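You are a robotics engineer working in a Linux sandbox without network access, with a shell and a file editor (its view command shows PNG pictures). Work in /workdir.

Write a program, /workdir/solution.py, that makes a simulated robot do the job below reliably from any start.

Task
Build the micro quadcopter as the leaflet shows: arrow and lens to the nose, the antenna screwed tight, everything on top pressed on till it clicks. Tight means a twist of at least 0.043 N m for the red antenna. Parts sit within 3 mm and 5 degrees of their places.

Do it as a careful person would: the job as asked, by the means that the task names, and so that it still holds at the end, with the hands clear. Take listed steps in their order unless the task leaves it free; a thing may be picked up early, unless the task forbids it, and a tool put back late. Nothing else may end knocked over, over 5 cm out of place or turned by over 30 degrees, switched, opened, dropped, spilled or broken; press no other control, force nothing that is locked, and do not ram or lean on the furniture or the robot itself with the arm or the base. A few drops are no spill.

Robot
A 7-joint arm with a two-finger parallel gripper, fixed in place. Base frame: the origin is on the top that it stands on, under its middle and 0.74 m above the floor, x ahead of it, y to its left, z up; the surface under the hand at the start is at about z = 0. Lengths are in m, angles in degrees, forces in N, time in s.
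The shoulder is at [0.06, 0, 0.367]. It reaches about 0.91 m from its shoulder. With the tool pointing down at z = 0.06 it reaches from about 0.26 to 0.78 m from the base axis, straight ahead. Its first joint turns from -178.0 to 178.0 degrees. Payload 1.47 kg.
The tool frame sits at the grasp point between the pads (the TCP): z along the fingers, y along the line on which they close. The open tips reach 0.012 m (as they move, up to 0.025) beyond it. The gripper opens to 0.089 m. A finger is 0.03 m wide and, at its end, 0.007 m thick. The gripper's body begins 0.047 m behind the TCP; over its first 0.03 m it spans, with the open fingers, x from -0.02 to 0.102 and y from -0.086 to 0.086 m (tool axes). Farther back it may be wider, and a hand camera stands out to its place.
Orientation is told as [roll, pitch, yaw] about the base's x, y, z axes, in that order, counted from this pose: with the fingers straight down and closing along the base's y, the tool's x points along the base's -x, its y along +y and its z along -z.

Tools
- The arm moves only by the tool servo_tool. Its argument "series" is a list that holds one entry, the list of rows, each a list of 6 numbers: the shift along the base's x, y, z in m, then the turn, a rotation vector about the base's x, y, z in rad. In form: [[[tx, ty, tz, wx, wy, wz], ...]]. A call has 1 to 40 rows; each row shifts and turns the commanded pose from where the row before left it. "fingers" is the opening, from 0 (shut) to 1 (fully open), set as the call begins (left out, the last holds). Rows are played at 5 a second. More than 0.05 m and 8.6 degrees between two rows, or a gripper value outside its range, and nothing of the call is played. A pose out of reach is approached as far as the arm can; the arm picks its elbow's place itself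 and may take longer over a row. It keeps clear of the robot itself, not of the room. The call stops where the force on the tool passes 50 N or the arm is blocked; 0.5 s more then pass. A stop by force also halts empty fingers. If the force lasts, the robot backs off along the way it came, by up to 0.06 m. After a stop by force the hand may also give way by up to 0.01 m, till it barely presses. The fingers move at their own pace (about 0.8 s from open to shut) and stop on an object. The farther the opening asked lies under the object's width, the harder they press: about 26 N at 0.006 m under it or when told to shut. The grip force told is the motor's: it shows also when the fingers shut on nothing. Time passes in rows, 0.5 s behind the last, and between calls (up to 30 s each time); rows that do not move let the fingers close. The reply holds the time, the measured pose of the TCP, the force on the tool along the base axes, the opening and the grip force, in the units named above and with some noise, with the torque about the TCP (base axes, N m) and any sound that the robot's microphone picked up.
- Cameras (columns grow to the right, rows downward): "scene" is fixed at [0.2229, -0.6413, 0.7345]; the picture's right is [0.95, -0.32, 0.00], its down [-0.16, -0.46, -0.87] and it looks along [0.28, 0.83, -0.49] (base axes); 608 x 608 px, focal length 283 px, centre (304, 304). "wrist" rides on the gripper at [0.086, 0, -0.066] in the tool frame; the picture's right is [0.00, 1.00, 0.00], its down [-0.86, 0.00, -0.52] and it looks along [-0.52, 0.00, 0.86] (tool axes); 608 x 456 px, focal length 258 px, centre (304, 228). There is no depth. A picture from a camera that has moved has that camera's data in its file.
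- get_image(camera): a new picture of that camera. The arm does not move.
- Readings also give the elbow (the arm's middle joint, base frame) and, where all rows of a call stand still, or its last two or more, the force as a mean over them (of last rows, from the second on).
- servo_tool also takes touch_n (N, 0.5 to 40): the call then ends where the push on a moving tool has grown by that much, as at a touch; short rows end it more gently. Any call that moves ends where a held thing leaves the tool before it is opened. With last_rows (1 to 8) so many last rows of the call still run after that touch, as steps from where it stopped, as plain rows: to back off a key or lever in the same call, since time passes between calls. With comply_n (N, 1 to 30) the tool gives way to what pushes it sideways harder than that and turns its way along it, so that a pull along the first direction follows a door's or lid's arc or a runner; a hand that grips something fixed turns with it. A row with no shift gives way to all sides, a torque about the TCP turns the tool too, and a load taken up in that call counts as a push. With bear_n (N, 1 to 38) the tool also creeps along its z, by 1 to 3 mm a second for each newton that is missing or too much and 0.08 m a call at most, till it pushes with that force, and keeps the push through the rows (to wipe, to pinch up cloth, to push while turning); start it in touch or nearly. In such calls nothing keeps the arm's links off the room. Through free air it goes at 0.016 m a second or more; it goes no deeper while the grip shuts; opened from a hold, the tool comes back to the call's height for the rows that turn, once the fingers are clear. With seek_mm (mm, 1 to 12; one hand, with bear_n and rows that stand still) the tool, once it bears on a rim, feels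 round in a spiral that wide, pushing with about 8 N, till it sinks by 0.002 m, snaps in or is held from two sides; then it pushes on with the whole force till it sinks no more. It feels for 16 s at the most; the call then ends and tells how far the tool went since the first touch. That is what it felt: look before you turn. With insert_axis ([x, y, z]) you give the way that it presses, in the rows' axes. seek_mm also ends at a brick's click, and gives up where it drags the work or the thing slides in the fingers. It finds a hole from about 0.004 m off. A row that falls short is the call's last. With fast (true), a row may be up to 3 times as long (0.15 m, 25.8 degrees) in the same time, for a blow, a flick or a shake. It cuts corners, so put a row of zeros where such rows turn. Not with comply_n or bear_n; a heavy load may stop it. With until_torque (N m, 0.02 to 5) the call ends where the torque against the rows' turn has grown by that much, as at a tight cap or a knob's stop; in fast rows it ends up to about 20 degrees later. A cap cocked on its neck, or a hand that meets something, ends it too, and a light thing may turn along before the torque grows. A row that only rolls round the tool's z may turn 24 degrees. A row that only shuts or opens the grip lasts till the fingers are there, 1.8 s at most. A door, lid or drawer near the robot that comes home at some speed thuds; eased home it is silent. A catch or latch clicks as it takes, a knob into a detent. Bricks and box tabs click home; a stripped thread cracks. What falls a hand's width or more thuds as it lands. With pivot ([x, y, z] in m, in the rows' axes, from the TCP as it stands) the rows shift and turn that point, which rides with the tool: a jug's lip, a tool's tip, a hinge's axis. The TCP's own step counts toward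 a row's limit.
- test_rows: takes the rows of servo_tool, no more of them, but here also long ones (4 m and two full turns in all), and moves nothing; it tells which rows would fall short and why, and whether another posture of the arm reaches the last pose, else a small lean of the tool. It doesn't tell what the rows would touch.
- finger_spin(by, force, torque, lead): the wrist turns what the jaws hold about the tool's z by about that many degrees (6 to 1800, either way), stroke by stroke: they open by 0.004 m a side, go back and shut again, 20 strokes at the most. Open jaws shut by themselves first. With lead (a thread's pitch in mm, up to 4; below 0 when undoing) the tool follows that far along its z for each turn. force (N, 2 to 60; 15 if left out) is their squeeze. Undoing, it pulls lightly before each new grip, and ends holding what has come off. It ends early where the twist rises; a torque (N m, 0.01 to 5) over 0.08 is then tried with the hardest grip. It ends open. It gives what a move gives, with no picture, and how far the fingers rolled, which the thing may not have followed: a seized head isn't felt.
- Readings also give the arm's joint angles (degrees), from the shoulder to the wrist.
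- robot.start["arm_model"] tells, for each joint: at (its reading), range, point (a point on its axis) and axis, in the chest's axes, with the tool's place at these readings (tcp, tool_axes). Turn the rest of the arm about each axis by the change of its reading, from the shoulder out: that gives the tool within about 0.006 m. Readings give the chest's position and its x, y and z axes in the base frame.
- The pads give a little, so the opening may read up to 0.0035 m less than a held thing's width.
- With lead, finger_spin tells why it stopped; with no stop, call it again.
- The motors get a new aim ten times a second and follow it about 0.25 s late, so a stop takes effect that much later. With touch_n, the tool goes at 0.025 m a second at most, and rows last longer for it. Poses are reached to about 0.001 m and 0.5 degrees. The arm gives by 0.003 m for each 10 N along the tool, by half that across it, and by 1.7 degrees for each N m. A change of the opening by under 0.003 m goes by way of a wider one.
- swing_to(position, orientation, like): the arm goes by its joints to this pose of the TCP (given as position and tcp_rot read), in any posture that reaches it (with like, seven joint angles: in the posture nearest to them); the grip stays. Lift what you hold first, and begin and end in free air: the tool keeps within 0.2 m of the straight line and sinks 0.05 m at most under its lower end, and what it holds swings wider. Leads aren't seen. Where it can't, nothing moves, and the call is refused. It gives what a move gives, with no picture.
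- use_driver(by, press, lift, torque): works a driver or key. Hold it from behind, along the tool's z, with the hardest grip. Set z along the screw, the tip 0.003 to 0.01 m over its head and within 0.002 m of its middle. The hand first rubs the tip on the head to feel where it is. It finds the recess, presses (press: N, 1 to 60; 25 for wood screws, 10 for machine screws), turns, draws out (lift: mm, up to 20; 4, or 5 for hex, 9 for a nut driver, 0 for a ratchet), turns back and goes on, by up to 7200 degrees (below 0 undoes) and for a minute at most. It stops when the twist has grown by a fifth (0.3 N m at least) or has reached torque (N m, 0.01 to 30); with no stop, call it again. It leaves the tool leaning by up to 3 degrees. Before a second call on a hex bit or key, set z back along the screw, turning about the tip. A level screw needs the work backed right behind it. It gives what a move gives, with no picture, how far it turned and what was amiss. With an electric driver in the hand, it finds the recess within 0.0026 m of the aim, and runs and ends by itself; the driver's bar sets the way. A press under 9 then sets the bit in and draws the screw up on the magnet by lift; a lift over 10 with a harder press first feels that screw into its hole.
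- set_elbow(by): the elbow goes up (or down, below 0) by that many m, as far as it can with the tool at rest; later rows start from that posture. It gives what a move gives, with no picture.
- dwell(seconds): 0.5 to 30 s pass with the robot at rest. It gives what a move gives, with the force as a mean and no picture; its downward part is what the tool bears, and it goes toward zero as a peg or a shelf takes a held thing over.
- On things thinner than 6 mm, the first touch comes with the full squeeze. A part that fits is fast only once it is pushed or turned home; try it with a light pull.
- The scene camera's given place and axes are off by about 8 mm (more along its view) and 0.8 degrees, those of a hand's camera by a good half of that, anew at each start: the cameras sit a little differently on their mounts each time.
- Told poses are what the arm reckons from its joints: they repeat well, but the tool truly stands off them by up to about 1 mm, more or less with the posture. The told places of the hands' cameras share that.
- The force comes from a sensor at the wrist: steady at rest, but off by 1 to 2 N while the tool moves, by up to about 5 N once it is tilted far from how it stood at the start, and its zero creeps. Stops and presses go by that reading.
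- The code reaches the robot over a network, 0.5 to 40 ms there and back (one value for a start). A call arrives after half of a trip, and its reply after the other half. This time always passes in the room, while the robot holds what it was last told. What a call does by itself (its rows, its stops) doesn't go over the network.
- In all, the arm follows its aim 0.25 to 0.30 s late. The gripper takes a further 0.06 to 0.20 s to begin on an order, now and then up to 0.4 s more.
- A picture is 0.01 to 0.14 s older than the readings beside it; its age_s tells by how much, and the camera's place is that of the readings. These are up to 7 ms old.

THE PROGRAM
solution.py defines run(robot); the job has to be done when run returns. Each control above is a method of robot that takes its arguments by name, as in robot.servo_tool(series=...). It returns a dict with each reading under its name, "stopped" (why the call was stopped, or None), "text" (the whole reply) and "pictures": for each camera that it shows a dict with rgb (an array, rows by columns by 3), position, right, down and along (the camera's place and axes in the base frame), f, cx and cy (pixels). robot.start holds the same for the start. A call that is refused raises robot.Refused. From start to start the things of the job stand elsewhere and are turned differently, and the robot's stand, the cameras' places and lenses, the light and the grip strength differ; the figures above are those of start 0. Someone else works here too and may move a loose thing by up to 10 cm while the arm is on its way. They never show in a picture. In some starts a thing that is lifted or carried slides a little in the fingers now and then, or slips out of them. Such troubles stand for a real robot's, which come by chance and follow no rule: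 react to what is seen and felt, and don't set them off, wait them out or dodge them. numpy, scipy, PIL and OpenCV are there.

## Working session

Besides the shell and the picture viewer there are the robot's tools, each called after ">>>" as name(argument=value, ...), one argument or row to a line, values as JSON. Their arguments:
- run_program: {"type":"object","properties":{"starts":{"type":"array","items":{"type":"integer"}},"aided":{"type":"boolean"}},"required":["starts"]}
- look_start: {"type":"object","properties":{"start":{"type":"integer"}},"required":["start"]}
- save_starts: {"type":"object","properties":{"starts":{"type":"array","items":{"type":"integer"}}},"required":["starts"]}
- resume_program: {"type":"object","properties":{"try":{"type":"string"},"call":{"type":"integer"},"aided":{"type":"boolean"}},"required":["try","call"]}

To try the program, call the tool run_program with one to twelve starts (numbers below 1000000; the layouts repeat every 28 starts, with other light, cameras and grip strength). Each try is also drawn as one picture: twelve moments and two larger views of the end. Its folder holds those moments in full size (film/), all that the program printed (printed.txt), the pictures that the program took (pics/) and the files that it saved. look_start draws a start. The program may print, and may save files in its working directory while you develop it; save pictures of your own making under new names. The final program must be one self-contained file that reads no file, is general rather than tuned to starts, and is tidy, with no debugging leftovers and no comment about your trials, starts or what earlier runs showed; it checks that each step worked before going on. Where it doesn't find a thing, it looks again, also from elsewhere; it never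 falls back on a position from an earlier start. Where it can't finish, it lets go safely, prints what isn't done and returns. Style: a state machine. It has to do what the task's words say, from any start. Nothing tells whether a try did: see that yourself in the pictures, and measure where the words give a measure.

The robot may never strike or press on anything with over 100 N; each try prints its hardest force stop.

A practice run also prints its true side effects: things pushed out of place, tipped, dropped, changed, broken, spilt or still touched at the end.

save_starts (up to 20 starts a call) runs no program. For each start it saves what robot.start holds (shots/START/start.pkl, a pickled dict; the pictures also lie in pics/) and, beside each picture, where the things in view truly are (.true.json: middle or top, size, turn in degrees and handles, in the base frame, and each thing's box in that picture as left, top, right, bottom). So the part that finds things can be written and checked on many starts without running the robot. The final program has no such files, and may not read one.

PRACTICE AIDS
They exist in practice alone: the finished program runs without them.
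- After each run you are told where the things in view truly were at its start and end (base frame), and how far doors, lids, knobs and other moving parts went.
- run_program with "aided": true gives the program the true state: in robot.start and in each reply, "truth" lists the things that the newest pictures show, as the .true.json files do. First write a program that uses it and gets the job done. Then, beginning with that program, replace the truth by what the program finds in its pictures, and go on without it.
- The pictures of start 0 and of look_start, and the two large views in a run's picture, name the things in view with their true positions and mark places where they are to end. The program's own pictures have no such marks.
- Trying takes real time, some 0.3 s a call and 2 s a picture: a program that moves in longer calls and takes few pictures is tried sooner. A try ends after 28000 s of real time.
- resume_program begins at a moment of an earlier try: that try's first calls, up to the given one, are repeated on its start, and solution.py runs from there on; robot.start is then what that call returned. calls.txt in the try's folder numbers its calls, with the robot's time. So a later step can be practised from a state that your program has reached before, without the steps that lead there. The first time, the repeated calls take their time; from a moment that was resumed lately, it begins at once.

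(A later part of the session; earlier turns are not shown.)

```bash
cd /workdir && cat src/g_room.py
```

```text
# -------------------------------------------------------------------------------------------- room

BOARD_HALF, BOARD_TOP = np.array([.29, .14]), .018
NEST_HALF, NEST_TOP = np.array([.072, .069]), .026
LEAFLET_HALF, LEAFLET_HEIGHT = np.array([.21, .0965]), .265
ROBOT_BOXES = [((-.3, -.139, .066), (.146, .222, .104)), ((-.3, -.12, 0), (.11, .18, .1)),
               ((-.03, -.09, 0), (.15, .09, .45))]
CELL = .002
PLANE = grid(np.arange(-260, 260) * CELL, np.arange(-200, 130) * CELL, [0]).reshape(520, -1, 3)
STRIP = PLANE[90:-90, 165:225]


def find_board(views):
    """The frame's rough pose, from the blue board that it stands on. Its tail is put away from the robot."""
    cell, cells = .006, np.arange(-150, 151)
    floor = grid(cells * cell, cells * cell, [BOARD_TOP]).reshape(len(cells), -1, 3)
    evidence = np.zeros(floor.shape[:2], np.float32)
    for view in views:
        rgb = cv2.GaussianBlur(view.rgb, (0, 0), 1)
        blueness = (rgb[..., 1:].mean(2) - rgb[..., 0]) / (rgb.mean(2) + 20)
        ahead = transform(inverse(view.camera), floor)[..., 2] > .05
        evidence += ahead * view.sample(view.project(floor), ramp(blueness, .04, .1) - ramp(-blueness, .12, .2) / 2)
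    best, found = -np.inf, None
    for heading in turn(Z, np.arange(0, 180, 3)):
        local = abs(floor[90:-90, 90:-90] @ heading[:3, :3])[..., :2]
        beyond = (local - BOARD_HALF).max(-1)
        stencil = np.where(beyond < 0, 1. * (local.max(-1) > .06), -1. * (beyond < .03))
        response = cv2.filter2D(evidence, -1, stencil, borderType=cv2.BORDER_CONSTANT)
        if response.max() > best:
            best, found = response.max(), shift(floor.reshape(-1, 3)[response.argmax()]) @ heading
    facing = found[:3, 1] @ origin(found) > 0
    return found @ shift((NEST_TOP - BOARD_TOP) * Z) @ turn(Z, 0 if facing else 180)


class Room:
    """The jig, the leaflet, the build as far as it has come, and the parts that lie about."""

    def __init__(self, frame):
        self.frame = self.jig = frame
        self.leaflet = frame @ shift((0, .27, -NEST_TOP))
        self.frame_shape = Shape(frame_shape())
        self.jig_shape = Shape(jig_shape())
        self.built, self.loose, self.dismissed = [], [], []

    def ground(self, points, widen=0.):
        """Distance from the table, the board and the floor of the nest."""
        local = transform(inverse(self.jig), points)
        slabs = [box_distance(local, (*(-half - widen), -1), (*(half + widen), top - NEST_TOP))
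                 for half, top in ((BOARD_HALF, BOARD_TOP), (NEST_HALF, NEST_TOP))]
        return np.minimum.reduce([points[..., 2], *slabs])

    def ground_height(self, points):
        local = abs(transform(inverse(self.jig), points))[..., :2]
        return np.select([(local < NEST_HALF).all(-1), (local < BOARD_HALF).all(-1)], [NEST_TOP, BOARD_TOP], 0)

    def backdrop(self, points):
        """Distance from the leaflet and the wall behind it."""
        x, y, z = np.moveaxis(abs(transform(inverse(self.leaflet), points)), -1, 0)
        slope = .94 * (y - LEAFLET_HALF[1] * (1 - z / LEAFLET_HEIGHT))
        leaflet = np.maximum(np.maximum(x - LEAFLET_HALF[0], z - LEAFLET_HEIGHT), slope) - .006
        return np.minimum(leaflet, .32 - transform(inverse(self.jig), points)[..., 1])

    def furniture(self, points):
        """Distance from the backdrop and the robot's own stand."""
        return np.minimum.reduce([self.backdrop(points), *[box_distance(points, *box) for box in ROBOT_BOXES]])

    def clearance(self, points):
        return np.minimum(self.ground(points, 1.5 * MM), self.furniture(points))

    def bodies(self, but=None):
        """The frame and the parts, seated or loose, as (shape, pose)."""
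        parts = [(item.kind.shape, item.pose) for item in self.built + self.loose if item is not but]
        return [(self.frame_shape, self.frame), *parts]

    def build(self):
        """The frame and the seated parts, as (shape, pose)."""
        return self.bodies()[:1 + len(self.built)]

    def move_frame(self, frame):
        for item in self.built:
            item.pose = frame @ inverse(self.frame) @ item.pose
        self.frame = frame

    def obstacles(self, but=None):
        """Points on everything small. A row: place, and the gap to keep from it."""
        gaps = [MM, MM] + [MM if item in self.built else 2 * MM if item.near else 6 * MM
                           for item in self.built + self.loose if item is not but]
        return np.vstack([np.c_[transform(at, shape.cloud), np.full(len(shape.cloud), gap)]
                          for (shape, at), gap in zip([(self.jig_shape, self.jig)] + self.bodies(but), gaps)])

    def perch(self, turned=0):
        """A pose of the tool high over the frame, its camera's side turned from pointing away from the robot."""
        centre = origin(self.frame)
        return shift([*centre[:2], .34]) @ turn(Z, azimuth(centre) + 180 + turned) @ FINGERS_DOWN

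    def in_sight(self, eye, point):
        return self.furniture(np.linspace(eye, point, 30)[:-1]).min() > -.004

    def find_frame(self, view):
        """Fits the frame near where it is thought to be; returns how well it matched."""
        self.frame, score = locate(self.frame_shape, Sight(view), self.frame, FLAT)
        self.jig = self.frame
        return score

    def fit_frame(self, near, wide):
        """Fits the frame, either way round, and the camera's mount. Returns the mount and the worst near match."""
        sights = [Sight(view) for view in near + wide if view.shows(origin(self.frame)[None])[0]]
        self.jig, mount = calibrate(self.frame_shape, sights, self.frame)
        for view in near + wide:
            view.mount = mount
        fits = [(frame, min(agreement(self.frame_shape, [Sight(view)], frame[None], True)[0] for view in near))
                for frame in self.jig @ turn(Z, [0, 180])]
        self.frame, score = max(fits, key=lambda fit: fit[1])
        return mount, score

    def find_leaflet(self, views):
        """Fits the leaflet's face by the paper along its foot and its sides."""
        def border(inset):
            x, up = LEAFLET_HALF[0] - inset, np.linspace(.05, .6, 20)
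            face = np.vstack([grid(np.linspace(-x, x, 60), [inset / LEAFLET_HEIGHT]), grid([-x, x], up)])
            return np.c_[face[:, 0], LEAFLET_HALF[1] * (face[:, 1] - 1), LEAFLET_HEIGHT * face[:, 1]]

        papers = [likeness(view.rgb, COLOURS.index('white')) for view in views]
        self.leaflet = self.jig @ shift((0, .27, -NEST_TOP))
        for size, inset in ((.012, .01), (.003, .005)):
            trials = size * grid(np.arange(-12, 13), np.arange(-4, 5), [0])
            poses = (self.leaflet @ shift(trials)[:, None] @ turn(Z, np.arange(-4, 5) * size * 200)).reshape(-1, 4, 4)
            score = 0
            for view, paper in zip(views, papers):
                inner, outer = (view.project(transform(poses, border(side * inset))) for side in (1, -1))
                shown = view.sample(inner, view.free) * view.sample(outer, view.free)
                score += (shown * (view.sample(inner, paper) - view.sample(outer, paper))).sum(1)
            self.leaflet = poses[score.argmax()]

    def blobs(self, kind, view):
        """Yields the points of a plane over the ground, with how far each is amid a patch of the kind's colour."""
        patch = kind.shape.patch(kind.colour)
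        size = np.clip(.75 * np.sqrt(patch[:, :2].var(0).sum()), .006, .016) / CELL
        floor = transform(self.jig, PLANE)
        floor[..., 2] = self.ground_height(floor)
        for height in {.01, max(.01, patch[:, 2].mean().round(2))}:
            pixels = view.project(floor + height * Z)
            colour = likeness(view.sample(pixels), COLOURS.index(kind.colour)) ** 2 * view.sample(pixels, view.free)
            _, labels, boxes, _ = cv2.connectedComponentsWithStats(np.uint8(colour > .3))
            broad = (boxes[:, 2:4].max(1) * CELL > 2.6 * kind.shape.radius + .01)[labels] & (labels > 0)
            colour *= np.where(cv2.dilate(np.uint8(broad), np.ones((7, 7))), .15, 1)
            yield floor + height * Z, cv2.GaussianBlur(colour, (0, 0), size) - cv2.GaussianBlur(colour, (0, 0), 2.5 * size)

    def rings(self, kind, view):
        """Yields the points of planes, with how far each is the centre of a bright rim like the kind's.

        The planes are those of a rim over the table, over the board, and leaning on each edge of the board.
        """
        off_rim = norm(grid(*[np.arange(-20, 21) * CELL] * 2), axis=1).reshape(41, 41) - kind.rim
        sharp, soft = (np.exp(-.5 * (off_rim / width) ** 2) for width in (.002, .007))
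        ridges = ramp(cv2.morphologyEx(view.rgb.mean(2), cv2.MORPH_TOPHAT, np.ones((7, 7))), 4, 25)
        ridges = cv2.GaussianBlur(ridges * likeness(view.rgb, COLOURS.index(kind.colour)) * view.free, (0, 0), .8)
        board = self.jig @ shift((BOARD_TOP - NEST_TOP) * Z)
        slopes = [(board @ turn(Z, 90 * side) @ shift(-BOARD_HALF[1 - side % 2] * Y) @ turn(X, 27), STRIP)
                  for side in range(4)]
        for base, plane in [(board @ shift(-BOARD_TOP * Z), PLANE), (board, PLANE), *slopes]:
            points = transform(base, plane + kind.shape.corners[:, 2].max() * Z)
            flat = view.sample(view.project(points), ridges)
            yield points, 3 * (cv2.filter2D(flat, -1, sharp / sharp.sum() - soft / soft.sum()) - .1)

    def spots(self, kind, views):
        """Places where a picture may show a part of this kind, the likeliest first."""
        found = []
        for view in views:
            for points, strength in chain(self.rings(kind, view) if kind.rim else (), self.blobs(kind, view)):
                strength *= np.where(self.on_build(points), .3, 1)
                strength *= ramp(view.camera[2, 3] / norm(points - origin(view.camera), axis=-1), .45, .7)
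                peaks = (strength >= cv2.dilate(strength, np.ones((11, 11)))) & (strength > .015)
                found += [spot for spot in zip(strength[peaks], points[peaks])
                          if self.in_sight(origin(view.camera), spot[1])]
        return [point for _, point in sorted(found, key=lambda spot: -spot[0])]

    def on_build(self, points):
        return (abs(transform(inverse(self.frame), points))[..., :2] < (.085, .08)).all(-1)

    def implausible(self, shape, poses):
        """A penalty for poses that sink into the ground or float above it; on the build a part may lie higher."""
        gap = self.ground(transform(poses, shape.cloud[::3])).min(-1)
        return .15 * ramp(np.where(self.on_build(origin(poses @ shift(shape.middle))), -gap, abs(gap)), .001, .005)

    def unfounded(self, shape, at):
        """A penalty for a pose over the build that sinks into it or rests on nothing."""
        cloud = transform(at, shape.cloud)
        if not self.on_build(cloud.mean(0)[None])[0]:
            return 0
        solid = [(self.jig_shape, self.jig)] + self.build()
        gaps = np.min([self.ground(cloud)] + [body.distance(transform(inverse(p), cloud)) for body, p in solid], 0)
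        return .25 * max(ramp(gaps.min(), .002, .005), ramp((gaps < -MM).mean(), .02, .06))

    def laid_flat(self, kind, rough):
        """The pose in which the part would lie flat on the ground, if rough is near one."""
        ups = np.array(kind.rests) @ rough[:3, :3].T
        up, centre = ups[ups[:, 2].argmax()], origin(rough @ shift(kind.shape.middle))
        flat = shift(centre) @ align(up, Z) @ shift(-centre) @ rough
        points = transform(flat, kind.shape.corners)
        gap = (points[:, 2] - self.ground_height(points)).min()
        return shift(-gap * Z) @ flat if angle_between(up, Z) < 13 and abs(gap) < .006 else None

    def settle(self, kind, sights, fit):
        """Lays a fitted part flat unless that matches the pictures clearly worse."""
        flat = self.laid_flat(kind, fit[0])
        if flat is not None:
            flat, score = polish(kind.shape, sights, flat, FLAT)
            if score > fit[1] - .04:
                return flat, score
        return fit

    def sights(self, views, point, but=None):
        """The views that show this point, the nearest first."""
        hiding = [(shape, at) for shape, at in self.bodies(but) if norm(origin(at) - point) < .12]
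        views = [v for v in views if v.shows(point[None])[0] and self.in_sight(origin(v.camera), point)]
        return [Sight(v, hiding=hiding) for v in sorted(views, key=lambda v: norm(origin(v.camera) - point))]

    def lying_at(self, kind, point):
        """The poses in which a part may lie flat on the ground under point."""
        spins = turn(Z, np.arange(0, 360 / kind.symmetry, 30))
        poses = np.concatenate([spins @ align(rest, Z) for rest in kind.rests]) @ shift(-kind.shape.middle)
        heights = self.ground_height(point) - transform(poses, kind.shape.corners)[..., 2].min(1)
        return shift(point * (1, 1, 0) + np.outer(heights, Z)) @ poses

    def identify(self, kind, sights, point, earlier=()):
        """How a part of this kind may lie near point, perhaps as it did earlier: (pose, score), the best first."""
        if not sights:
            return [(shift(point), 0)]
        likely = np.array([*self.lying_at(kind, point), *earlier])
        fits = search(kind, sights, point, likely, partial(self.implausible, kind.shape))
        top = max(score for _, score in fits)
        fits = [self.settle(kind, sights, fit) if fit[1] > max(top - .15, .2) else fit for fit in fits]
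        fits = sorted([(p, score - self.unfounded(kind.shape, p)) for p, score in fits], key=lambda fit: -fit[1])
        penalty = .35 * blending(kind.shape, kind.colour, sights, fits[0][0])
        return [(fitted, score - penalty) for fitted, score in fits]

    def doubt(self, item):
        """A penalty for a part seen from afar: in an odd attitude, in the furniture, or where there was none."""
        upright = (np.array(item.kind.rests) @ item.pose[:3, :3].T)[:, 2].max()
        mistakes = sum(other.kind is item.kind and norm(other.centre - item.centre) < .03 for other in self.dismissed)
        return .15 * ((upright < .75) + mistakes) + (self.furniture(item.centre[None])[0] < -.004)

    def discover(self, kind, count, views):
        """Adds parts of this kind that the views show to the loose ones, until count are known."""
        apart_by = max(kind.shape.radius * .9, .02)
        known = [item.centre for item in self.loose if item.kind is kind]
        missing, found = count - len(known), []
        known += [item.centre for item in self.built if item.kind is kind]
        tried, limit = list(known), len(known) + len(self.dismissed) + 2 * count + 6
        for point in self.spots(kind, views) if missing > 0 else []:
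            sights = self.sights(views, point)[:2]
            if not sights or any(norm((point - other)[:2]) < apart_by for other in tried):
                continue
            item = Item(kind, *self.identify(kind, sights, point)[0], near=False)
            item.score -= self.doubt(item)
            tried.append(point)
            if item.score > MATCH - .1 and all(norm(item.centre - other) > apart_by / 2 for other in known):
                found.append(item)
                known.append(item.centre)
                tried.append(item.centre)
            if sum(item.score > MATCH + .1 for item in found) >= missing or len(tried) > limit + len(found):
                break
        self.loose += sorted(found, key=lambda item: -item.score)[:max(missing, 0)]

    def dismiss(self, item):
        self.loose.remove(item)
        self.dismissed.append(item)

    def refresh(self, views, target):
        """Measures the parts around target anew. Drops those that are gone, and returns their kinds."""
        gone = set()
        for item in [i for i in self.loose if i is not target and norm(i.centre - target.centre) < .12]:
            sights = self.sights(views, item.centre, item)
            if len(sights) < 2:
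                continue
            fit = self.settle(item.kind, sights, polish(item.kind.shape, sights, item.pose, reaches=(4, 2.5, 1.5)))
            if fit[1] < MATCH + .15:
                fit = self.identify(item.kind, sights, item.centre, [item.pose])[0]
            if fit[1] > MATCH - .1:
                (item.pose, item.score), item.near = fit, True
            else:
                self.loose.remove(item)
                gone.add(item.kind)
        return gone

    def confirm(self, item, view, earlier):
        """Whether a last picture shows the part where it was measured. If so, it adds to the measurement."""
        shape, hiding = item.kind.shape, self.bodies(but=item)[1:]
        if view.shows(item.cloud).mean() < .3:
            return True
        fitted, score = polish(shape, [Sight(view, hiding=hiding)], item.pose, (.001, .001, .0005, .01, .01, .03))
        if score < MATCH - .1 or apart(fitted @ shift(shape.middle), item.pose @ shift(shape.middle))[0] > .003:
            return False
        sights = [Sight(v, hiding=hiding) for v in (view, *earlier)]
        item.pose = self.settle(item.kind, sights, polish(shape, sights, item.pose))[0]
        return True

    def on_seat(self, item, views, clicked):
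        """Whether the pictures show the part at its pose, which is its seat. A click makes up for a poor sight."""
        sights = [Sight(view, hiding=self.bodies(but=item)) for view in views]
        fitted, score = polish(item.kind.shape, sights, item.pose, (.0005, .0005, .003, .02, .02, .05), (4, 3, 2, 1.5))
        off, turned = apart(fitted, item.pose)
        return score > MATCH - .15 * clicked and off < (.004 if clicked else .002) and turned < 5 + 3 * clicked
```

```bash
cd /workdir && cat src/h_planner.py
```

```text
# ----------------------------------------------------------------------------------------- planner

SHOULDER = np.array([.06, 0, .367])
MOST_LEAN, MOST_SLANT, STANDOFF, RELEASE = 67, 42, .04, .007
DETOURS = [(0, 0, 0), (.025, 0, 0), (.05, 0, 0), (.05, 0, .5), (.08, 0, 0), (.08, 0, .7), (.05, .4, 0), (.12, 0, 0),
           (.12, 0, 1), (.12, .5, 1), (.2, .5, 1), (.3, .8, 1)]
SKEWS = [turn(axis, degrees) for axis in (X, Z) for degrees in (20, -20)]


class Setback(Exception):
    """Something went wrong that a fresh try may put right."""


def azimuth(points):
    return np.degrees(np.arctan2(points[..., 1], points[..., 0] - SHOULDER[0]))


def lean(tools):
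    return angle_between(tools[..., :3, 2], -Z)


def yaw(tools):
    twist = tools @ FINGERS_DOWN
    return np.degrees(np.arctan2(twist[..., 1, 0] - twist[..., 0, 1], twist[..., 0, 0] + twist[..., 1, 1]))


def heading(tools):
    """How far the camera's side of the hand is turned from pointing away from the robot."""
    return (yaw(tools) - azimuth(origin(tools))) % 360 - 180


def strain(tools):
    return .6 * (lean(tools) / 40) ** 2 + .4 * (heading(tools) / 110) ** 2


def blend(a, b, shares, uprightness):
    """Attitudes between those of two tool poses, which never turn the wrist through its stop."""
    ends = np.array([a, b])
    yaws = heading(ends) + 180 + azimuth(origin(ends))
    leans = Rotation.from_matrix((ends @ FINGERS_DOWN @ turn(Z, -yaws))[:, :3, :3]).as_rotvec()
    weights = np.c_[1 - shares, shares]
    leaning = Rotation.from_rotvec((1 - uprightness[:, None]) * weights @ leans)
    return pose(leaning.as_matrix()) @ turn(Z, weights @ yaws) @ FINGERS_DOWN


def slant_cost(kind, grips, _width):
    """For each grip, the cost of holding the hand aslant while the part is upright."""
    slant = lean(grips)
    return np.where(slant < (1 if kind.joint is Joint.THREAD else MOST_SLANT), (slant / 30) ** 2, np.inf)


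def ways_down(kind, grips, width, most_tilt=180):
    """For each grip, the best way to put the part down: its cost, the tool's direction that is then up, and
    the part's direction that is up once it lies.

    Where the hand keeps a part from lying flat, it is let go on an edge from which it falls the right way.
    """
    corners, tips = kind.shape.corners[ConvexHull(kind.shape.corners).vertices], np.arange(0, 75, 5)
    costs, ups, rests = np.full(len(grips), np.inf), np.zeros((len(grips), 3)), np.zeros((len(grips), 3))
    for rest, sense in product([r for r in kind.rests if angle_between(r, Z) <= most_tilt], (1, -1)):
        flat = rest @ grips[:, :3, :3]
        k = np.nonzero(abs(flat[:, 1]) < .25)[0]
        up = flat[k] @ turn(Y, sense * tips)[:, :3, :3]
        own_up = np.einsum('nij,tnj->tni', grips[k, :3, :3], up)
        lowest = (own_up @ corners.T).min(-1)
        rising = np.diff(kind.balance * own_up[..., 2] - lowest, axis=0, append=-np.inf) > 0
        falls_right = np.logical_and.accumulate(rising) | (tips == 0)[:, None]
        room = (up @ hand(width)[0].corners.T).min(-1) + (own_up * origin(grips[k])).sum(-1) - lowest
        leaning = angle_between(-up, Z)
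        cost = angle_between(rest, Z) / 12 + tips[:, None] / 20 + (leaning / 50) ** 2 + 4 * ramp(-room, -.001, .015)
        cost[~falls_right | (leaning > MOST_LEAN) | (room < (0 if kind.joint is Joint.THREAD else -.015))] = np.inf
        best = cost.argmin(0), np.arange(len(k))
        better = cost[best] < costs[k]
        costs[k[better]], ups[k[better]], rests[k[better]] = cost[best][better], up[best][better], rest
    return costs, ups, rests


def moving_cost(kind, grips, width):
    """For each grip, the cost of putting the part down elsewhere, if need be just as it hangs."""
    return np.minimum(ways_down(kind, grips, width)[0], 20)


@dataclass
class Grip:
    tool: np.ndarray   # in the part's frame, as the fingers begin to close
    held: np.ndarray   # the same, once they have turned the part square
    width: float
    opening: float
    way: np.ndarray    # from the grip to where the hand waits
    direct: bool = False   # whether the part can go to its seat in this grip


class Planner:
    """Chooses poses and ways for the hand in the room as it is now, apart from the part being handled."""

    def __init__(self, arm, room, handled=None):
        self.arm, self.room, self.handled = arm, room, handled
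        self.obstacles = room.obstacles(but=handled)
        self.tree = KDTree(self.obstacles[:, :3])

    def reachable(self, tools, passing=False):
        """Whether the arm takes each pose with ease and with room for its wrist and forearm.

        In passing it may come nearer to its stops, and is left to keep clear of its own stand.
        """
        joints, easy = self.arm.kinematics.solve(tools, Kinematics.PASSING if passing else Kinematics.EASY)
        easy &= abs(joints[:, 6] + heading(tools)) < 150
        _, points, axes = self.arm.kinematics.forward(joints)
        elbow, wrist, flange = points[:, 3], points[:, 5], points[:, 6]
        balls = np.stack([wrist + .03 * axes[:, 5], wrist - .03 * axes[:, 5], flange, flange - .07 * axes[:, 6],
                          .75 * wrist + .25 * elbow, (wrist + elbow) / 2], 1)
        gaps = [self.room.ground(balls), (self.room.backdrop if passing else self.room.furniture)(balls),
                self.tree.query(balls, distance_upper_bound=.06)[0]]
        return easy & (np.min(gaps, (0, 2)) > .054)

    @staticmethod
    def misses(shape, at, obstacles, margin):
        local = transform(inverse(at), obstacles[:, :3])
        near = ((local > shape.corners.min(0) - .015) & (local < shape.corners.max(0) + .015)).all(1)
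        return not near.any() or (shape.distance(local[near]) - obstacles[near, 3]).min() > margin

    def clear(self, tool, opening, margin=0.):
        shape, points = hand(opening)
        return (self.room.clearance(transform(tool, points)).min() > margin + .7 * MM
                and self.misses(shape, tool, self.obstacles, margin))

    def way_out(self, tool, opening, part):
        """A short straight way by which the open hand can come to a part or leave it, or None."""
        closing, cloud = tool[:3, 1], part.cloud
        up, own = unit(Z - closing[2] * closing), np.c_[cloud, np.full(len(cloud), MM)]
        for way in STANDOFF * np.array([up, -tool[:3, 2], *turn(closing, [35, -35])[:, :3, :3] @ up]):
            poses = shift(np.outer([0, .2, .5, 1], way)) @ tool
            if (all(self.clear(p, opening) and self.misses(hand(opening)[0], p, own, 0) for p in poses)
                    and self.room.furniture(cloud + way).min() > 2 * MM):
                return way
        return None

    def seat_for(self, step, grip, width, margin=0.):
        """Of the seats that are alike, one that the hand can take the part to, and the way out; or None."""
        if lean(grip) > (4 if step.kind.joint is Joint.THREAD else MOST_SLANT + 5):
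            return None
        seats = self.room.frame @ step.seats
        for seat in seats[np.argsort(strain(seats @ grip))[:3]]:
            tools = shift(np.outer([0, .008, .018, .03], Z)) @ seat @ grip
            if all(self.clear(tool, width, margin) for tool in tools):
                way = self.way_out(shift(-margin * Z) @ tools[0], width + RELEASE, Item(step.kind, seat))
                if way is not None and self.reachable(tools[:1], passing=margin < 0)[0]:
                    return inverse(self.room.frame) @ seat, way
        return None

    def grips(self, item, extra_cost, failed=(), skews=(pose(),)):
        """Yields the grips that the hand can take on a part, the cheapest first."""
        options = []
        for pinch, skew in product(item.kind.pinches, skews):
            tips = shift(fingertip(pinch.width) * Z)
            grips = pinch.tools @ tips @ skew @ inverse(tips)
            tools = item.pose @ grips
            k = np.nonzero(lean(tools) < MOST_LEAN)[0]
            k = k[self.room.clearance(transform(tools[k], hand(pinch.width)[0].corners)).min(1) > .7 * MM]
            costs = pinch.costs[k] + strain(tools[k]) + extra_cost(item.kind, pinch.tools[k], pinch.width)
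            for other in failed if len(k) else []:
                costs += 1.5 * ramp(-apart(other, tools[k])[1], -45, -5)
            options += [(cost, grips[i], pinch.tools[i], pinch.width) for cost, i in zip(costs, k) if cost < np.inf]
        options.sort(key=lambda option: option[0])
        gaps = (.016, .011, .007) if len(skews) == 1 else (.026, .018)
        for first in range(0, len(options), 200):
            batch = options[first:first + 200]
            tools = item.pose @ np.array([option[1] for option in batch])
            for k in np.nonzero(self.reachable(tools))[0]:
                _, grip, held, width = batch[k]
                for opening in np.minimum(np.add(gaps, width), FULL_OPENING) if self.clear(tools[k], width) else ():
                    way = self.way_out(tools[k], opening, item)
                    if way is not None and self.reachable(shift([way, 1.5 * way]) @ tools[k], passing=True).all():
                        yield Grip(grip, held, width, opening, way)
                        break

    def righting_grips(self, item, failed=()):
        """Yields the grips in which a part can be put down upright, or at least nearer to that."""
        most_tilt = max(angle_between(item.pose[:3, 2], Z) - 45, 0)
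        return self.grips(item, lambda *grips: ways_down(*grips, most_tilt)[0], failed)

    def grip_for(self, step, failed):
        """A grip that takes the handled part to the step's seat, else one to put it down better; or None."""
        item = self.handled
        for grip in islice(self.grips(item, slant_cost, failed), 150) if step else ():
            if self.seat_for(step, grip.tool, grip.width):
                return replace(grip, direct=True)
        return next(chain(self.righting_grips(item, failed), self.grips(item, moving_cost, failed),
                          self.grips(item, moving_cost, failed, SKEWS)), None)

    def free_spots(self):
        """Open places on the board or in front of it, at an easy reach, the best first."""
        local = np.vstack([grid(np.arange(-.24, .25, .02), np.arange(-.1, .07, .02), [0]),
                           grid(np.arange(-.3, .31, .02), [-.185], [0])])
        spots = transform(self.room.jig, local[abs(local[:, :2]).max(1) > .11])
        spots[:, 2] = self.room.ground_height(spots)
        space = np.minimum(self.tree.query(spots)[0], self.room.furniture(spots + .07 * Z) - .03)
        reach = norm((spots - SHOULDER)[:, :2], axis=1)
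        merit = np.minimum(space, .085) - .15 * np.maximum(abs(reach - .5) - .06, 0) - .015 * (spots[:, 2] == 0)
        return spots[np.argsort(-merit)][space[np.argsort(-merit)] > .04]

    def rests(self, grip, width):
        """Yields tool poses for putting the handled part down in the open, the way out, and how it then lies."""
        kind = self.handled.kind
        (cost,), (up,), (rest,) = ways_down(kind, grip[None], width)
        attitude = align(up, Z) if cost < np.inf else FINGERS_DOWN
        part = attitude @ inverse(grip)
        hands = np.vstack([hand(opening)[0].corners for opening in (width, width + 2 * RELEASE)])
        lowest = min(transform(part, kind.shape.corners)[:, 2].min(), transform(attitude, hands)[:, 2].min() - MM)
        centred = shift([*-origin(part @ shift(kind.shape.middle))[:2], -lowest]) @ attitude
        lying = (align(part[:3, :3] @ rest, Z) if cost < np.inf else pose()) @ pose(part[:3, :3])
        lying = lying @ shift(-kind.shape.middle)
        lying = shift(-transform(lying, kind.shape.corners)[:, 2].min() * Z) @ lying
        for spot in self.free_spots()[:40]:
            places = shift(spot) @ turn(Z, np.arange(0, 360, 20))
            places = places[self.reachable(places @ centred)]
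            for place in places[np.argsort(strain(places @ centred))]:
                way = self.way_out(place @ centred, width + 2 * RELEASE, Item(kind, place @ centred @ inverse(grip)))
                if way is not None:
                    yield place @ centred, way, Item(kind, place @ lying)

    def rest_for(self, grip, width):
        """The tool's pose for putting the handled part down so that it can be righted, and the way out."""
        first = None
        for tool, way, lying in islice(self.rests(grip, width), 0, 120, 3):
            if lying.pose[2, 2] > .9 or len(list(islice(self.righting_grips(lying), 4))) == 4:
                return tool, way
            first = first or (tool, way)
        if first is None:
            raise Setback(f'no room to put the {self.handled.kind.name} down')
        return first

    def viewpoints(self, target, distance, earlier):
        """Yields tool poses that put target in the middle of the picture, unlike the earlier views."""
        mount = self.arm.mount
        outward = np.cross(unit((target - SHOULDER) * (1, 1, 0)), Z)
        attitudes = turn(outward, [0, 20, 35, -20])[:, None] @ turn(Z, np.arange(0, 360, 15)) @ FINGERS_DOWN
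        tools = shift(target) @ attitudes.reshape(-1, 4, 4) @ shift(-origin(mount @ shift(distance * Z)))
        eyes = origin(tools @ mount)
        costs = strain(tools) + 2 * ramp(angle_between(eyes - target, Z), 35, 60)
        costs += .002 * abs(heading(tools) - heading(self.arm.tool))
        for view in earlier:
            costs += 2 * ramp(-angle_between(eyes - target, origin(view.camera) - target), -55, -10)
        marks = target + .012 * directions(8) * (1, 1, .3)
        for shape, at in self.room.bodies(but=self.handled)[1:] if self.handled else []:
            if norm(origin(at) - target) < .1:
                costs += [3 * (shape.cast(eye, transform(inverse(at), marks) - eye)[1] < 1).mean()
                          for eye in transform(inverse(at), eyes)]
        order = np.argsort(costs)
        for k in order[self.reachable(tools[order])]:
            if self.room.in_sight(eyes[k], target) and self.clear(tools[k], FULL_OPENING, .008):
                yield tools[k]

    def detour(self, start, goal, lift, inward, righting):
        """Poses that lead up, across and down, with the gap to keep at each.

        The way rises by lift, bends toward the frame by the share inward, and rights the hand by that share.
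        """
        low = max(start[2, 3], goal[2, 3])
        a, b, middle = (np.r_[origin(p)[:2], max(low, min(low + lift, .36))] for p in (start, goal, self.room.frame))
        a, b = (p + .06 * inward * unit(middle - p) for p in (a, b))
        via = (a + b) / 2 * (1 - inward) + middle * inward
        turning = abs(heading(goal) - heading(start)) + abs(azimuth(b) - azimuth(a)) + lean(goal) + lean(start)
        across = 2 + 2 * int(max((norm(via - a) + norm(b - via)) / .036, turning / 8))
        up, down = (2 + 2 * int(norm(q - origin(p)) / .03) for p, q in ((start, a), (goal, b)))
        stages = np.cumsum([0, up, across // 2, across // 2, down])
        along = partial(np.interp, np.arange(stages[-1] + 1), stages)
        points = np.transpose([along(axis) for axis in zip(origin(start), a, via, b, origin(goal))])
        poses = shift(points) @ blend(start, goal, along([0, 0, .5, 1, 1]), righting * along([0, 1, 1, 1, 0]))
        return poses, np.where(along([0, 1, 1, 1, 0]) < 1, -MM, .005)

    def route(self, goal, opening, hold=None):
        """A low way from the tool to goal that clears everything, also with a part held at hold; or None."""
        start = self.arm.tool
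        for detour in DETOURS:
            poses, gaps = (column[1:] for column in self.detour(start, goal, *detour))
            if all(self.clear(p, opening, gap) and self.clears_part(p, hold, gap) for p, gap in zip(poses, gaps)):
                way = poses[1::2]
                if (self.reachable(way[1:], passing=True).all()
                        and not self.arm.objection(way[::-(len(way) // 30 + 1)][::-1])):
                    return list(way)
        return None

    def clears_part(self, tool, hold, margin):
        if hold is None:
            return True
        shape, at = self.handled.kind.shape, tool @ hold
        return (self.room.clearance(transform(at, shape.corners)).min() > margin
                and self.misses(shape, at, self.obstacles, margin))
```

```bash
cd /workdir && cat src/i_builder.py
```

```text
# ----------------------------------------------------------------------------------- state machine

NEAR, WIDE = .175, .33
TWIST, THREAD_MM = .058, .7
ENGAGED = .003
MOST_TRIES = 14
NUDGES = MM * np.array([(0, 0, 0), (0, 0, 0), (1.3, 0, 0), (-1.3, 0, 0), (0, 1, 0), (0, -1, 0)])


class State(Enum):
    FIND_FRAME = auto()
    SURVEY = auto()
    CHOOSE = auto()
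    INSPECT = auto()
    GRIP = auto()
    SEAT = auto()
    SCREW = auto()
    CHECK = auto()
    REFASTEN = auto()
    SET_DOWN = auto()
    FIND_FALLEN = auto()
    FINISH = auto()


class Slip(Setback):
    """The held part has left the fingers."""


class Builder:
    """Each state is the method of the same name, which returns the state to go to."""

    def __init__(self, robot):
        self.robot, self.arm = robot, Arm(robot)
        self.steps = list(leaflet_steps())   # those that are still to do
        self.room = self.item = self.plan = None
        self.hold = None       # the held part's pose in the tool's frame
        self.views = []        # the latest pictures of the part in hand
        self.failed = []       # the tool poses of grips that didn't work
        self.tries = self.surveys = 0
        self.snaps = 0         # the snaps heard before the fingers last closed on a part
        self.tight = False     # whether the antenna has taken the full twist
        self.lost_catches = 0  # those that have let go and could not be closed again

    def run(self):
        state = State.FIND_FRAME
        while state is not State.FINISH and self.tries <= MOST_TRIES:
            try:
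                state = getattr(self, state.name.lower())()
            except (Setback, self.robot.Refused) as trouble:
                print(f'{state.name}: {trouble}')
                state = self.recover(trouble)
        self.finish()

    def recover(self, trouble):
        self.tries += 1
        if self.room is None:
            return State.FIND_FRAME
        if isinstance(trouble, Slip):
            return State.FIND_FALLEN
        return State.CHOOSE if self.hold is None else State.SET_DOWN

    @property
    def step(self):
        return self.steps[0]

    @property
    def clicked(self):
        return self.arm.snaps > self.snaps

    @property
    def open_catches(self):
        due = sum(item.kind.joint is Joint.CATCH for item in self.room.built)
        return due - self.arm.snaps + len(self.arm.pops)

    def needed(self, kind):
        return sum(step.kind is kind for step in self.steps)

    def planner(self):
        return Planner(self.arm, self.room, self.item)

    # moves

    def move(self, poses, stride=.04, **options):
        """Follows the poses and returns why that was stopped, if it was. Notices a part that slips out."""
        stopped = self.arm.follow(poses, stride, **options)
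        if self.hold is not None and ('left the tool' in str(stopped) or self.arm.opening < self.plan.width - .006):
            self.item.pose, self.hold = self.arm.tool @ self.hold, None
            raise Slip(f'the {self.item.kind.name} slipped out of the fingers')
        return stopped

    def rise(self, height, stride=.01, **options):
        return self.move([shift(height * Z) @ self.arm.tool], stride, **options)

    def take_route(self, goals, opening=None):
        """Goes to the first of the goals to which there is a clear way; returns whether there was one."""
        planner = Planner(self.arm, self.room, self.item if self.hold is not None else None)
        options = {} if opening is None else {'fingers': opening / FULL_OPENING}
        for goal in islice(goals, 6):
            way = planner.route(goal, max(opening or 0, self.arm.opening), self.hold)
            if way:
                if self.move(way, **options):
                    self.rise(.03, touch_n=10)
                    raise Setback('the arm was stopped on its way')
                return True
        return False

    def travel(self, goals, opening=None):
        if self.arm.contortion > 35:
            self.arm.raise_elbow()
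        if self.arm.contortion > 50:
            self.straighten()
        if not self.take_route(goals, opening):
            self.rise(.02, touch_n=5)
            raise Setback('no clear way')

    def straighten(self):
        """Lifts the hand high over the frame, where the arm can swing back into its usual posture."""
        turns = sorted(range(-150, 151, 60), key=lambda turned: abs(turned - heading(self.arm.tool)))
        if not self.take_route(map(self.room.perch, turns)):
            self.rise(max(.3 - self.arm.tool[2, 3], .01), .02, touch_n=5)
        self.arm.swing(self.room.perch())

    def arrive(self, goal, stride, touch):
        """Goes straight to goal, feeling its way; returns how far short of it the tool came to rest."""
        for _ in range(2):
            if self.move([goal], stride, touch_n=touch) or apart(self.arm.tool, goal)[0] < 1.2 * MM:
                break
        return apart(self.arm.tool, goal)[0]

    def close_on_part(self):
        """Takes the planned grip from where the hand waits."""
        item, plan = self.item, self.plan
        tool = item.pose @ plan.tool
        if self.arm.objection([tool]):
            raise Setback(f'the arm does not reach the {item.kind.name}')
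        self.snaps = self.arm.snaps
        arrived = self.arrive(tool, .005, 4) < .003
        if arrived:
            self.arm.set_opening(0)
        if not arrived or abs(self.arm.opening - plan.width) > .0035:
            self.arm.set_opening(plan.opening)
            self.move([shift(plan.way) @ tool], .01)
            raise Setback(f'the fingers missed the {item.kind.name}')
        off = inverse(self.arm.tool) @ tool
        self.hold = shift(-origin(off)[1] * Y) @ off @ inverse(plan.held)

    def height_over(self, seat):
        return (self.arm.tool @ self.hold)[2, 3] - (self.room.frame @ seat)[2, 3]

    def press(self, seat, most):
        """Pushes the held part down in short steps, giving way sideways, until it clicks or the push is at most."""
        unloaded = self.arm.force
        for _ in range(40):
            push = self.arm.force - unloaded
            if self.clicked or push[2] > (most if self.height_over(seat) < .0045 else min(most, 10)):
                break
            self.arm.urge(MM * np.r_[.1 * push[:2], -.7])
        if push[2] > 3.5:
            self.arm.urge(origin(self.arm.tool) - origin(self.arm.aim))

    def let_go(self, opening, way):
        self.item.pose, self.hold = self.arm.tool @ self.hold, None
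        self.arm.set_opening(opening)
        self.move([shift(way) @ self.arm.tool], .01)

    # looking

    def look_at(self, target, distance, earlier=()):
        self.travel(self.planner().viewpoints(target, distance, earlier), FULL_OPENING)
        return self.arm.look()

    def look_around(self, target, distance, count):
        views = []
        for _ in range(count):
            views.append(self.look_at(target, distance, views))
        return views

    def look_over(self):
        """Pictures of the whole work place, taken from other places each time."""
        self.item, views = None, []
        shifts = [(0, -.07, .05), (.07, .05, -.11), (-.06, -.14, 0)]
        along, *across = shifts[self.surveys % len(shifts)]
        self.surveys += 1
        for k, x in enumerate(np.linspace(-.28, .28, 5) + along):
            target = origin(self.room.jig @ shift((x, across[k % 2], -.01)))
            with suppress(Setback):
                views.append(self.look_at(target, WIDE, views[-1:] if self.surveys > 1 else ()))
        return views

    def discover(self, views):
        for kind in dict.fromkeys(step.kind for step in self.steps):
            self.room.discover(kind, self.needed(kind), views)

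    def measure_hold(self, view):
        """Fits the held part in the picture; returns how far it has moved in the fingers, and turned."""
        hold, score = fit_in_hand(self.item.kind.shape, view, self.hold)
        if score < MATCH - .12:
            raise Setback(f'the {self.item.kind.name} is not in the fingers as it should be')
        change, self.hold = apart(self.hold, hold), hold
        return change

    def measure_frame(self, view):
        room = self.room
        hiding = room.build()[1:] + [(self.item.kind.shape, view.tool @ self.hold)]
        frame, score = polish(room.frame_shape, [Sight(view, hiding)], room.frame,
                              (.001, .001, .0002, .0003, .0003, .01), (4, 2.5, 1.5, 1.5))
        if score > MATCH - .15:
            room.move_frame(shift((NEST_TOP - frame[2, 3]) * Z) @ frame)

    # states

    def find_frame(self):
        pictures = self.robot.start['pictures']
        if self.tries:
            side = turn(Z, [45, -45, 0, 90, -90][self.tries % 5])
            self.arm.swing(side @ shift((.5, 0, .42)) @ turn(Z, 180) @ FINGERS_DOWN)
            pictures = {name: self.robot.get_image(camera=name)['pictures'][name] for name in pictures}
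        room = Room(find_board([View(p, camera_pose(p), 0, np.eye(4)) for p in pictures.values()]))
        self.arm.set_opening(FULL_OPENING)
        self.arm.swing(room.perch())
        self.arm.balance_white(room.frame)
        top = self.arm.look()
        if room.find_frame(top) < MATCH / 2:
            raise Setback('the frame is not in the picture')
        self.room = room
        try:
            wide = [top] + self.look_over()
            room.find_leaflet(wide)
            near = self.look_around(origin(room.frame) + .01 * Z, NEAR + .01, 3)
            mount, score = room.fit_frame(near, wide)
            if score < MATCH:
                raise Setback('the pictures of the frame disagree')
        except Setback:
            self.room = None
            raise
        self.arm.mount, self.tries = mount, 0
        room.find_leaflet(wide)
        self.discover(wide + near[:1])
        return State.CHOOSE

    def survey(self):
        self.tries += 2
        self.discover(self.look_over())
        return State.CHOOSE

    def choose(self):
        if self.arm.pops and self.open_catches > self.lost_catches:
            return State.REFASTEN
        if not self.steps:
            return State.FINISH
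        items = ([item for item in self.room.loose if self.room.on_build(item.centre[None])[0]]
                 or [item for item in self.room.loose if item.kind is self.step.kind])
        self.item = max(items, key=lambda item: item.score - item.trouble, default=None)
        return State.INSPECT if items else State.SURVEY

    def inspect(self):
        room, item = self.room, self.item
        self.views = views = [self.look_at(item.centre, NEAR)]
        for _ in range(3):
            views.append(self.look_at(item.centre, NEAR, views))
            fits = room.identify(item.kind, room.sights(views, item.centre, item), item.centre, [item.pose])
            if fits[0][1] < MATCH / 2 or not item.kind.in_doubt(fits):
                break
        found = fits[0][1] > MATCH
        if found:
            (item.pose, item.score), item.near = fits[0], True
        else:
            room.dismiss(item)
        for kind in room.refresh(views, item) | (set() if found else {item.kind}):
            room.discover(kind, self.needed(kind), views)
        if not found:
            raise Setback(f'the {item.kind.name} is not where it was seen')
        return State.GRIP

    def grip(self):
        room, item = self.room, self.item
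        self.plan = plan = self.planner().grip_for(self.step if item.kind is self.step.kind else None, self.failed)
        if plan is None:
            return self.make_room()
        self.failed.append(item.pose @ plan.tool)
        item.trouble += .2
        self.arm.set_opening(plan.opening)
        self.travel([shift(plan.way) @ item.pose @ plan.tool])
        if not room.confirm(item, self.arm.look(), self.views):
            self.failed.pop()
            raise Setback(f'the {item.kind.name} has been moved')
        self.close_on_part()
        self.failed.pop()
        if self.clicked:
            self.let_go(plan.opening, plan.way)
            return State.CHECK
        self.move([shift(plan.way) @ item.pose @ plan.tool], .01)
        self.measure_hold(self.arm.look())
        return State.SEAT if plan.direct else State.SET_DOWN

    def make_room(self):
        """Turns to the loose part that lies nearest to one that can't be gripped."""
        blocked = self.item
        blocked.trouble += .2
        others = [item for item in self.room.loose if item is not blocked]
        self.item = min(others, key=lambda item: norm(item.centre - blocked.centre), default=None)
        if self.item is None or norm(self.item.centre - blocked.centre) > .09 or blocked.kind is not self.step.kind:
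            raise Setback(f'there is no grip on the {blocked.kind.name}')
        self.tries += 1
        return State.INSPECT

    def seat(self):
        kind, width = self.step.kind, self.plan.width
        choice = self.planner().seat_for(self.step, inverse(self.hold), width, -1.5 * MM)
        if choice is None:
            raise Setback(f'the {kind.name} cannot go to its seat as it is held')
        seat, way = choice

        def above(height):
            return shift(height * Z) @ self.room.frame @ seat @ inverse(self.hold)

        self.travel([above(kind.lead + .012)])
        for nudge in NUDGES:
            view = self.arm.look()
            moved, turned = self.measure_hold(view)
            if moved > .003 or turned > 6:
                self.tries += 1
                return State.SEAT
            self.measure_frame(view)
            nudge = shift(self.arm.tool[:3, :3] @ nudge * (1, 1, 0))
            self.arrive(nudge @ above(kind.lead + .002), .004, 3)
            if kind.joint is Joint.THREAD:
                self.move([nudge @ above(-.001)], .001, touch_n=3)
                if self.height_over(seat) < kind.lead - 1.5 * MM:
                    return State.SCREW
            else:
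                self.move([nudge @ above(.002)], .001, touch_n=3)
                if self.fasten(seat):
                    self.let_go(width + RELEASE, way)
                    return State.CHECK
            self.rise(kind.lead + .012 - self.height_over(seat), .006)
        raise Setback(f'the {kind.name} does not go onto its seat')

    def fasten(self, seat):
        """Presses the held part home. One that jams just short of it is let fall straight, and pressed again."""
        kind = self.item.kind
        self.press(seat, kind.push)
        engaged = self.height_over(seat) < ENGAGED
        if kind.joint is Joint.PINS:
            return engaged
        if engaged and not self.clicked:
            self.arm.set_opening(self.plan.width + RELEASE)
            self.arm.set_opening(0)
            self.press(seat, kind.push)
        return self.clicked

    def screw(self):
        stud = origin(self.room.frame @ self.step.seat)
        grip_height = self.arm.tool[2, 3]
        self.item.pose, self.hold = self.arm.tool @ self.hold, None
        stops = 0
        for degrees in (180, 720, 720, 360, 360, 360, 360, 360):
            stopped = self.arm.spin(degrees, torque=TWIST, lead=THREAD_MM, force=15)
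            stops = stops + 1 if 'twist' in str(stopped) else 0
            if stops == 2:
                break
            centred = shift([*stud[:2], grip_height]) @ turn(Z, yaw(self.arm.tool)) @ FINGERS_DOWN
            self.move([centred], .002, touch_n=3)
        self.tight = stops == 2
        self.rise(STANDOFF)
        return State.CHECK

    def check(self):
        room, item = self.room, self.item
        step = min((step for step in self.steps if step.kind is item.kind),
                   key=lambda step: apart(room.frame @ step.seat, item.pose)[0])
        seats = room.frame @ step.seats
        item.pose = seats[apart(seats, item.pose)[1].argmin()]
        fast = self.tight if item.kind.joint is Joint.THREAD else self.clicked
        seated = (room.on_seat(item, [self.arm.look()], fast)
                  or room.on_seat(item, self.look_around(item.centre, NEAR, 2), fast))
        if not seated or not (fast or item.kind.joint is Joint.PINS):
            raise Setback(f'the {item.kind.name} is not fast on its seat')
        self.steps.remove(step)
        room.loose.remove(item)
        room.built.append(item)
        self.item, self.failed, self.tries = None, [], 0
        return State.CHOOSE

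    def refasten(self):
        """Grips and lightly presses the parts around the place where a catch let go, until one clicks."""
        suspects = [item for item in self.room.built if item.kind.joint is Joint.CATCH]
        for self.item in sorted(suspects, key=lambda item: norm(item.centre - self.arm.pops[-1]))[:5]:
            seated, self.plan = self.item.pose, next(self.planner().grips(self.item, slant_cost), None)
            if self.plan is None:
                continue
            with suppress(Setback):
                self.arm.set_opening(self.plan.opening)
                self.travel([shift(self.plan.way) @ seated @ self.plan.tool])
                self.close_on_part()
                self.press(inverse(self.room.frame) @ seated, 4)
                self.let_go(self.plan.opening, self.plan.way)
            self.item.pose = seated
            if self.open_catches <= self.lost_catches:
                return State.CHOOSE
        self.lost_catches += 1
        return State.CHOOSE

    def set_down(self):
        self.tries += 1
        for _ in range(3):
            tool, way = self.planner().rest_for(inverse(self.hold), self.plan.width)
            self.travel([shift(.025 * Z) @ tool])
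            moved = turned = 0
            with suppress(Setback):
                moved, turned = self.measure_hold(self.arm.look())
            if moved < 1.5 * MM and turned < 1.5:
                break
        if self.arrive(shift(.003 * Z) @ tool, .004, 3) < .001:
            self.move([shift(-.001 * Z) @ tool], .001, touch_n=2)
        self.let_go(self.plan.width + 2 * RELEASE, way)
        self.item.near, self.failed = False, []
        return State.INSPECT if self.item.kind is self.step.kind else State.CHOOSE

    def find_fallen(self):
        below = self.item.centre
        below[2] = self.room.ground_height(below) + .01
        self.room.loose.remove(self.item)
        self.item, self.failed = None, []
        self.rise(.03, touch_n=5)
        self.discover(self.look_around(below, (NEAR + WIDE) / 2, 2))
        return State.CHOOSE

    def finish(self):
        if self.hold is not None:
            with suppress(Setback, self.robot.Refused):
                self.set_down()
        if self.hold is not None:
            with suppress(Setback):
                self.rise(-self.arm.tool[2, 3], .003, touch_n=3)
                self.let_go(self.plan.width + RELEASE, STANDOFF * Z)
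        if self.room:
            with suppress(Setback, self.robot.Refused):
                self.item = None
                self.travel(self.planner().viewpoints(origin(self.room.frame), WIDE, ()))
        undone = [step.kind.name for step in self.steps] + ['a catch that has let go'] * self.lost_catches
        print(f'Not done: {", ".join(undone)}.' if undone else 'The quadcopter is built.')


def run(robot):
    Builder(robot).run()
```

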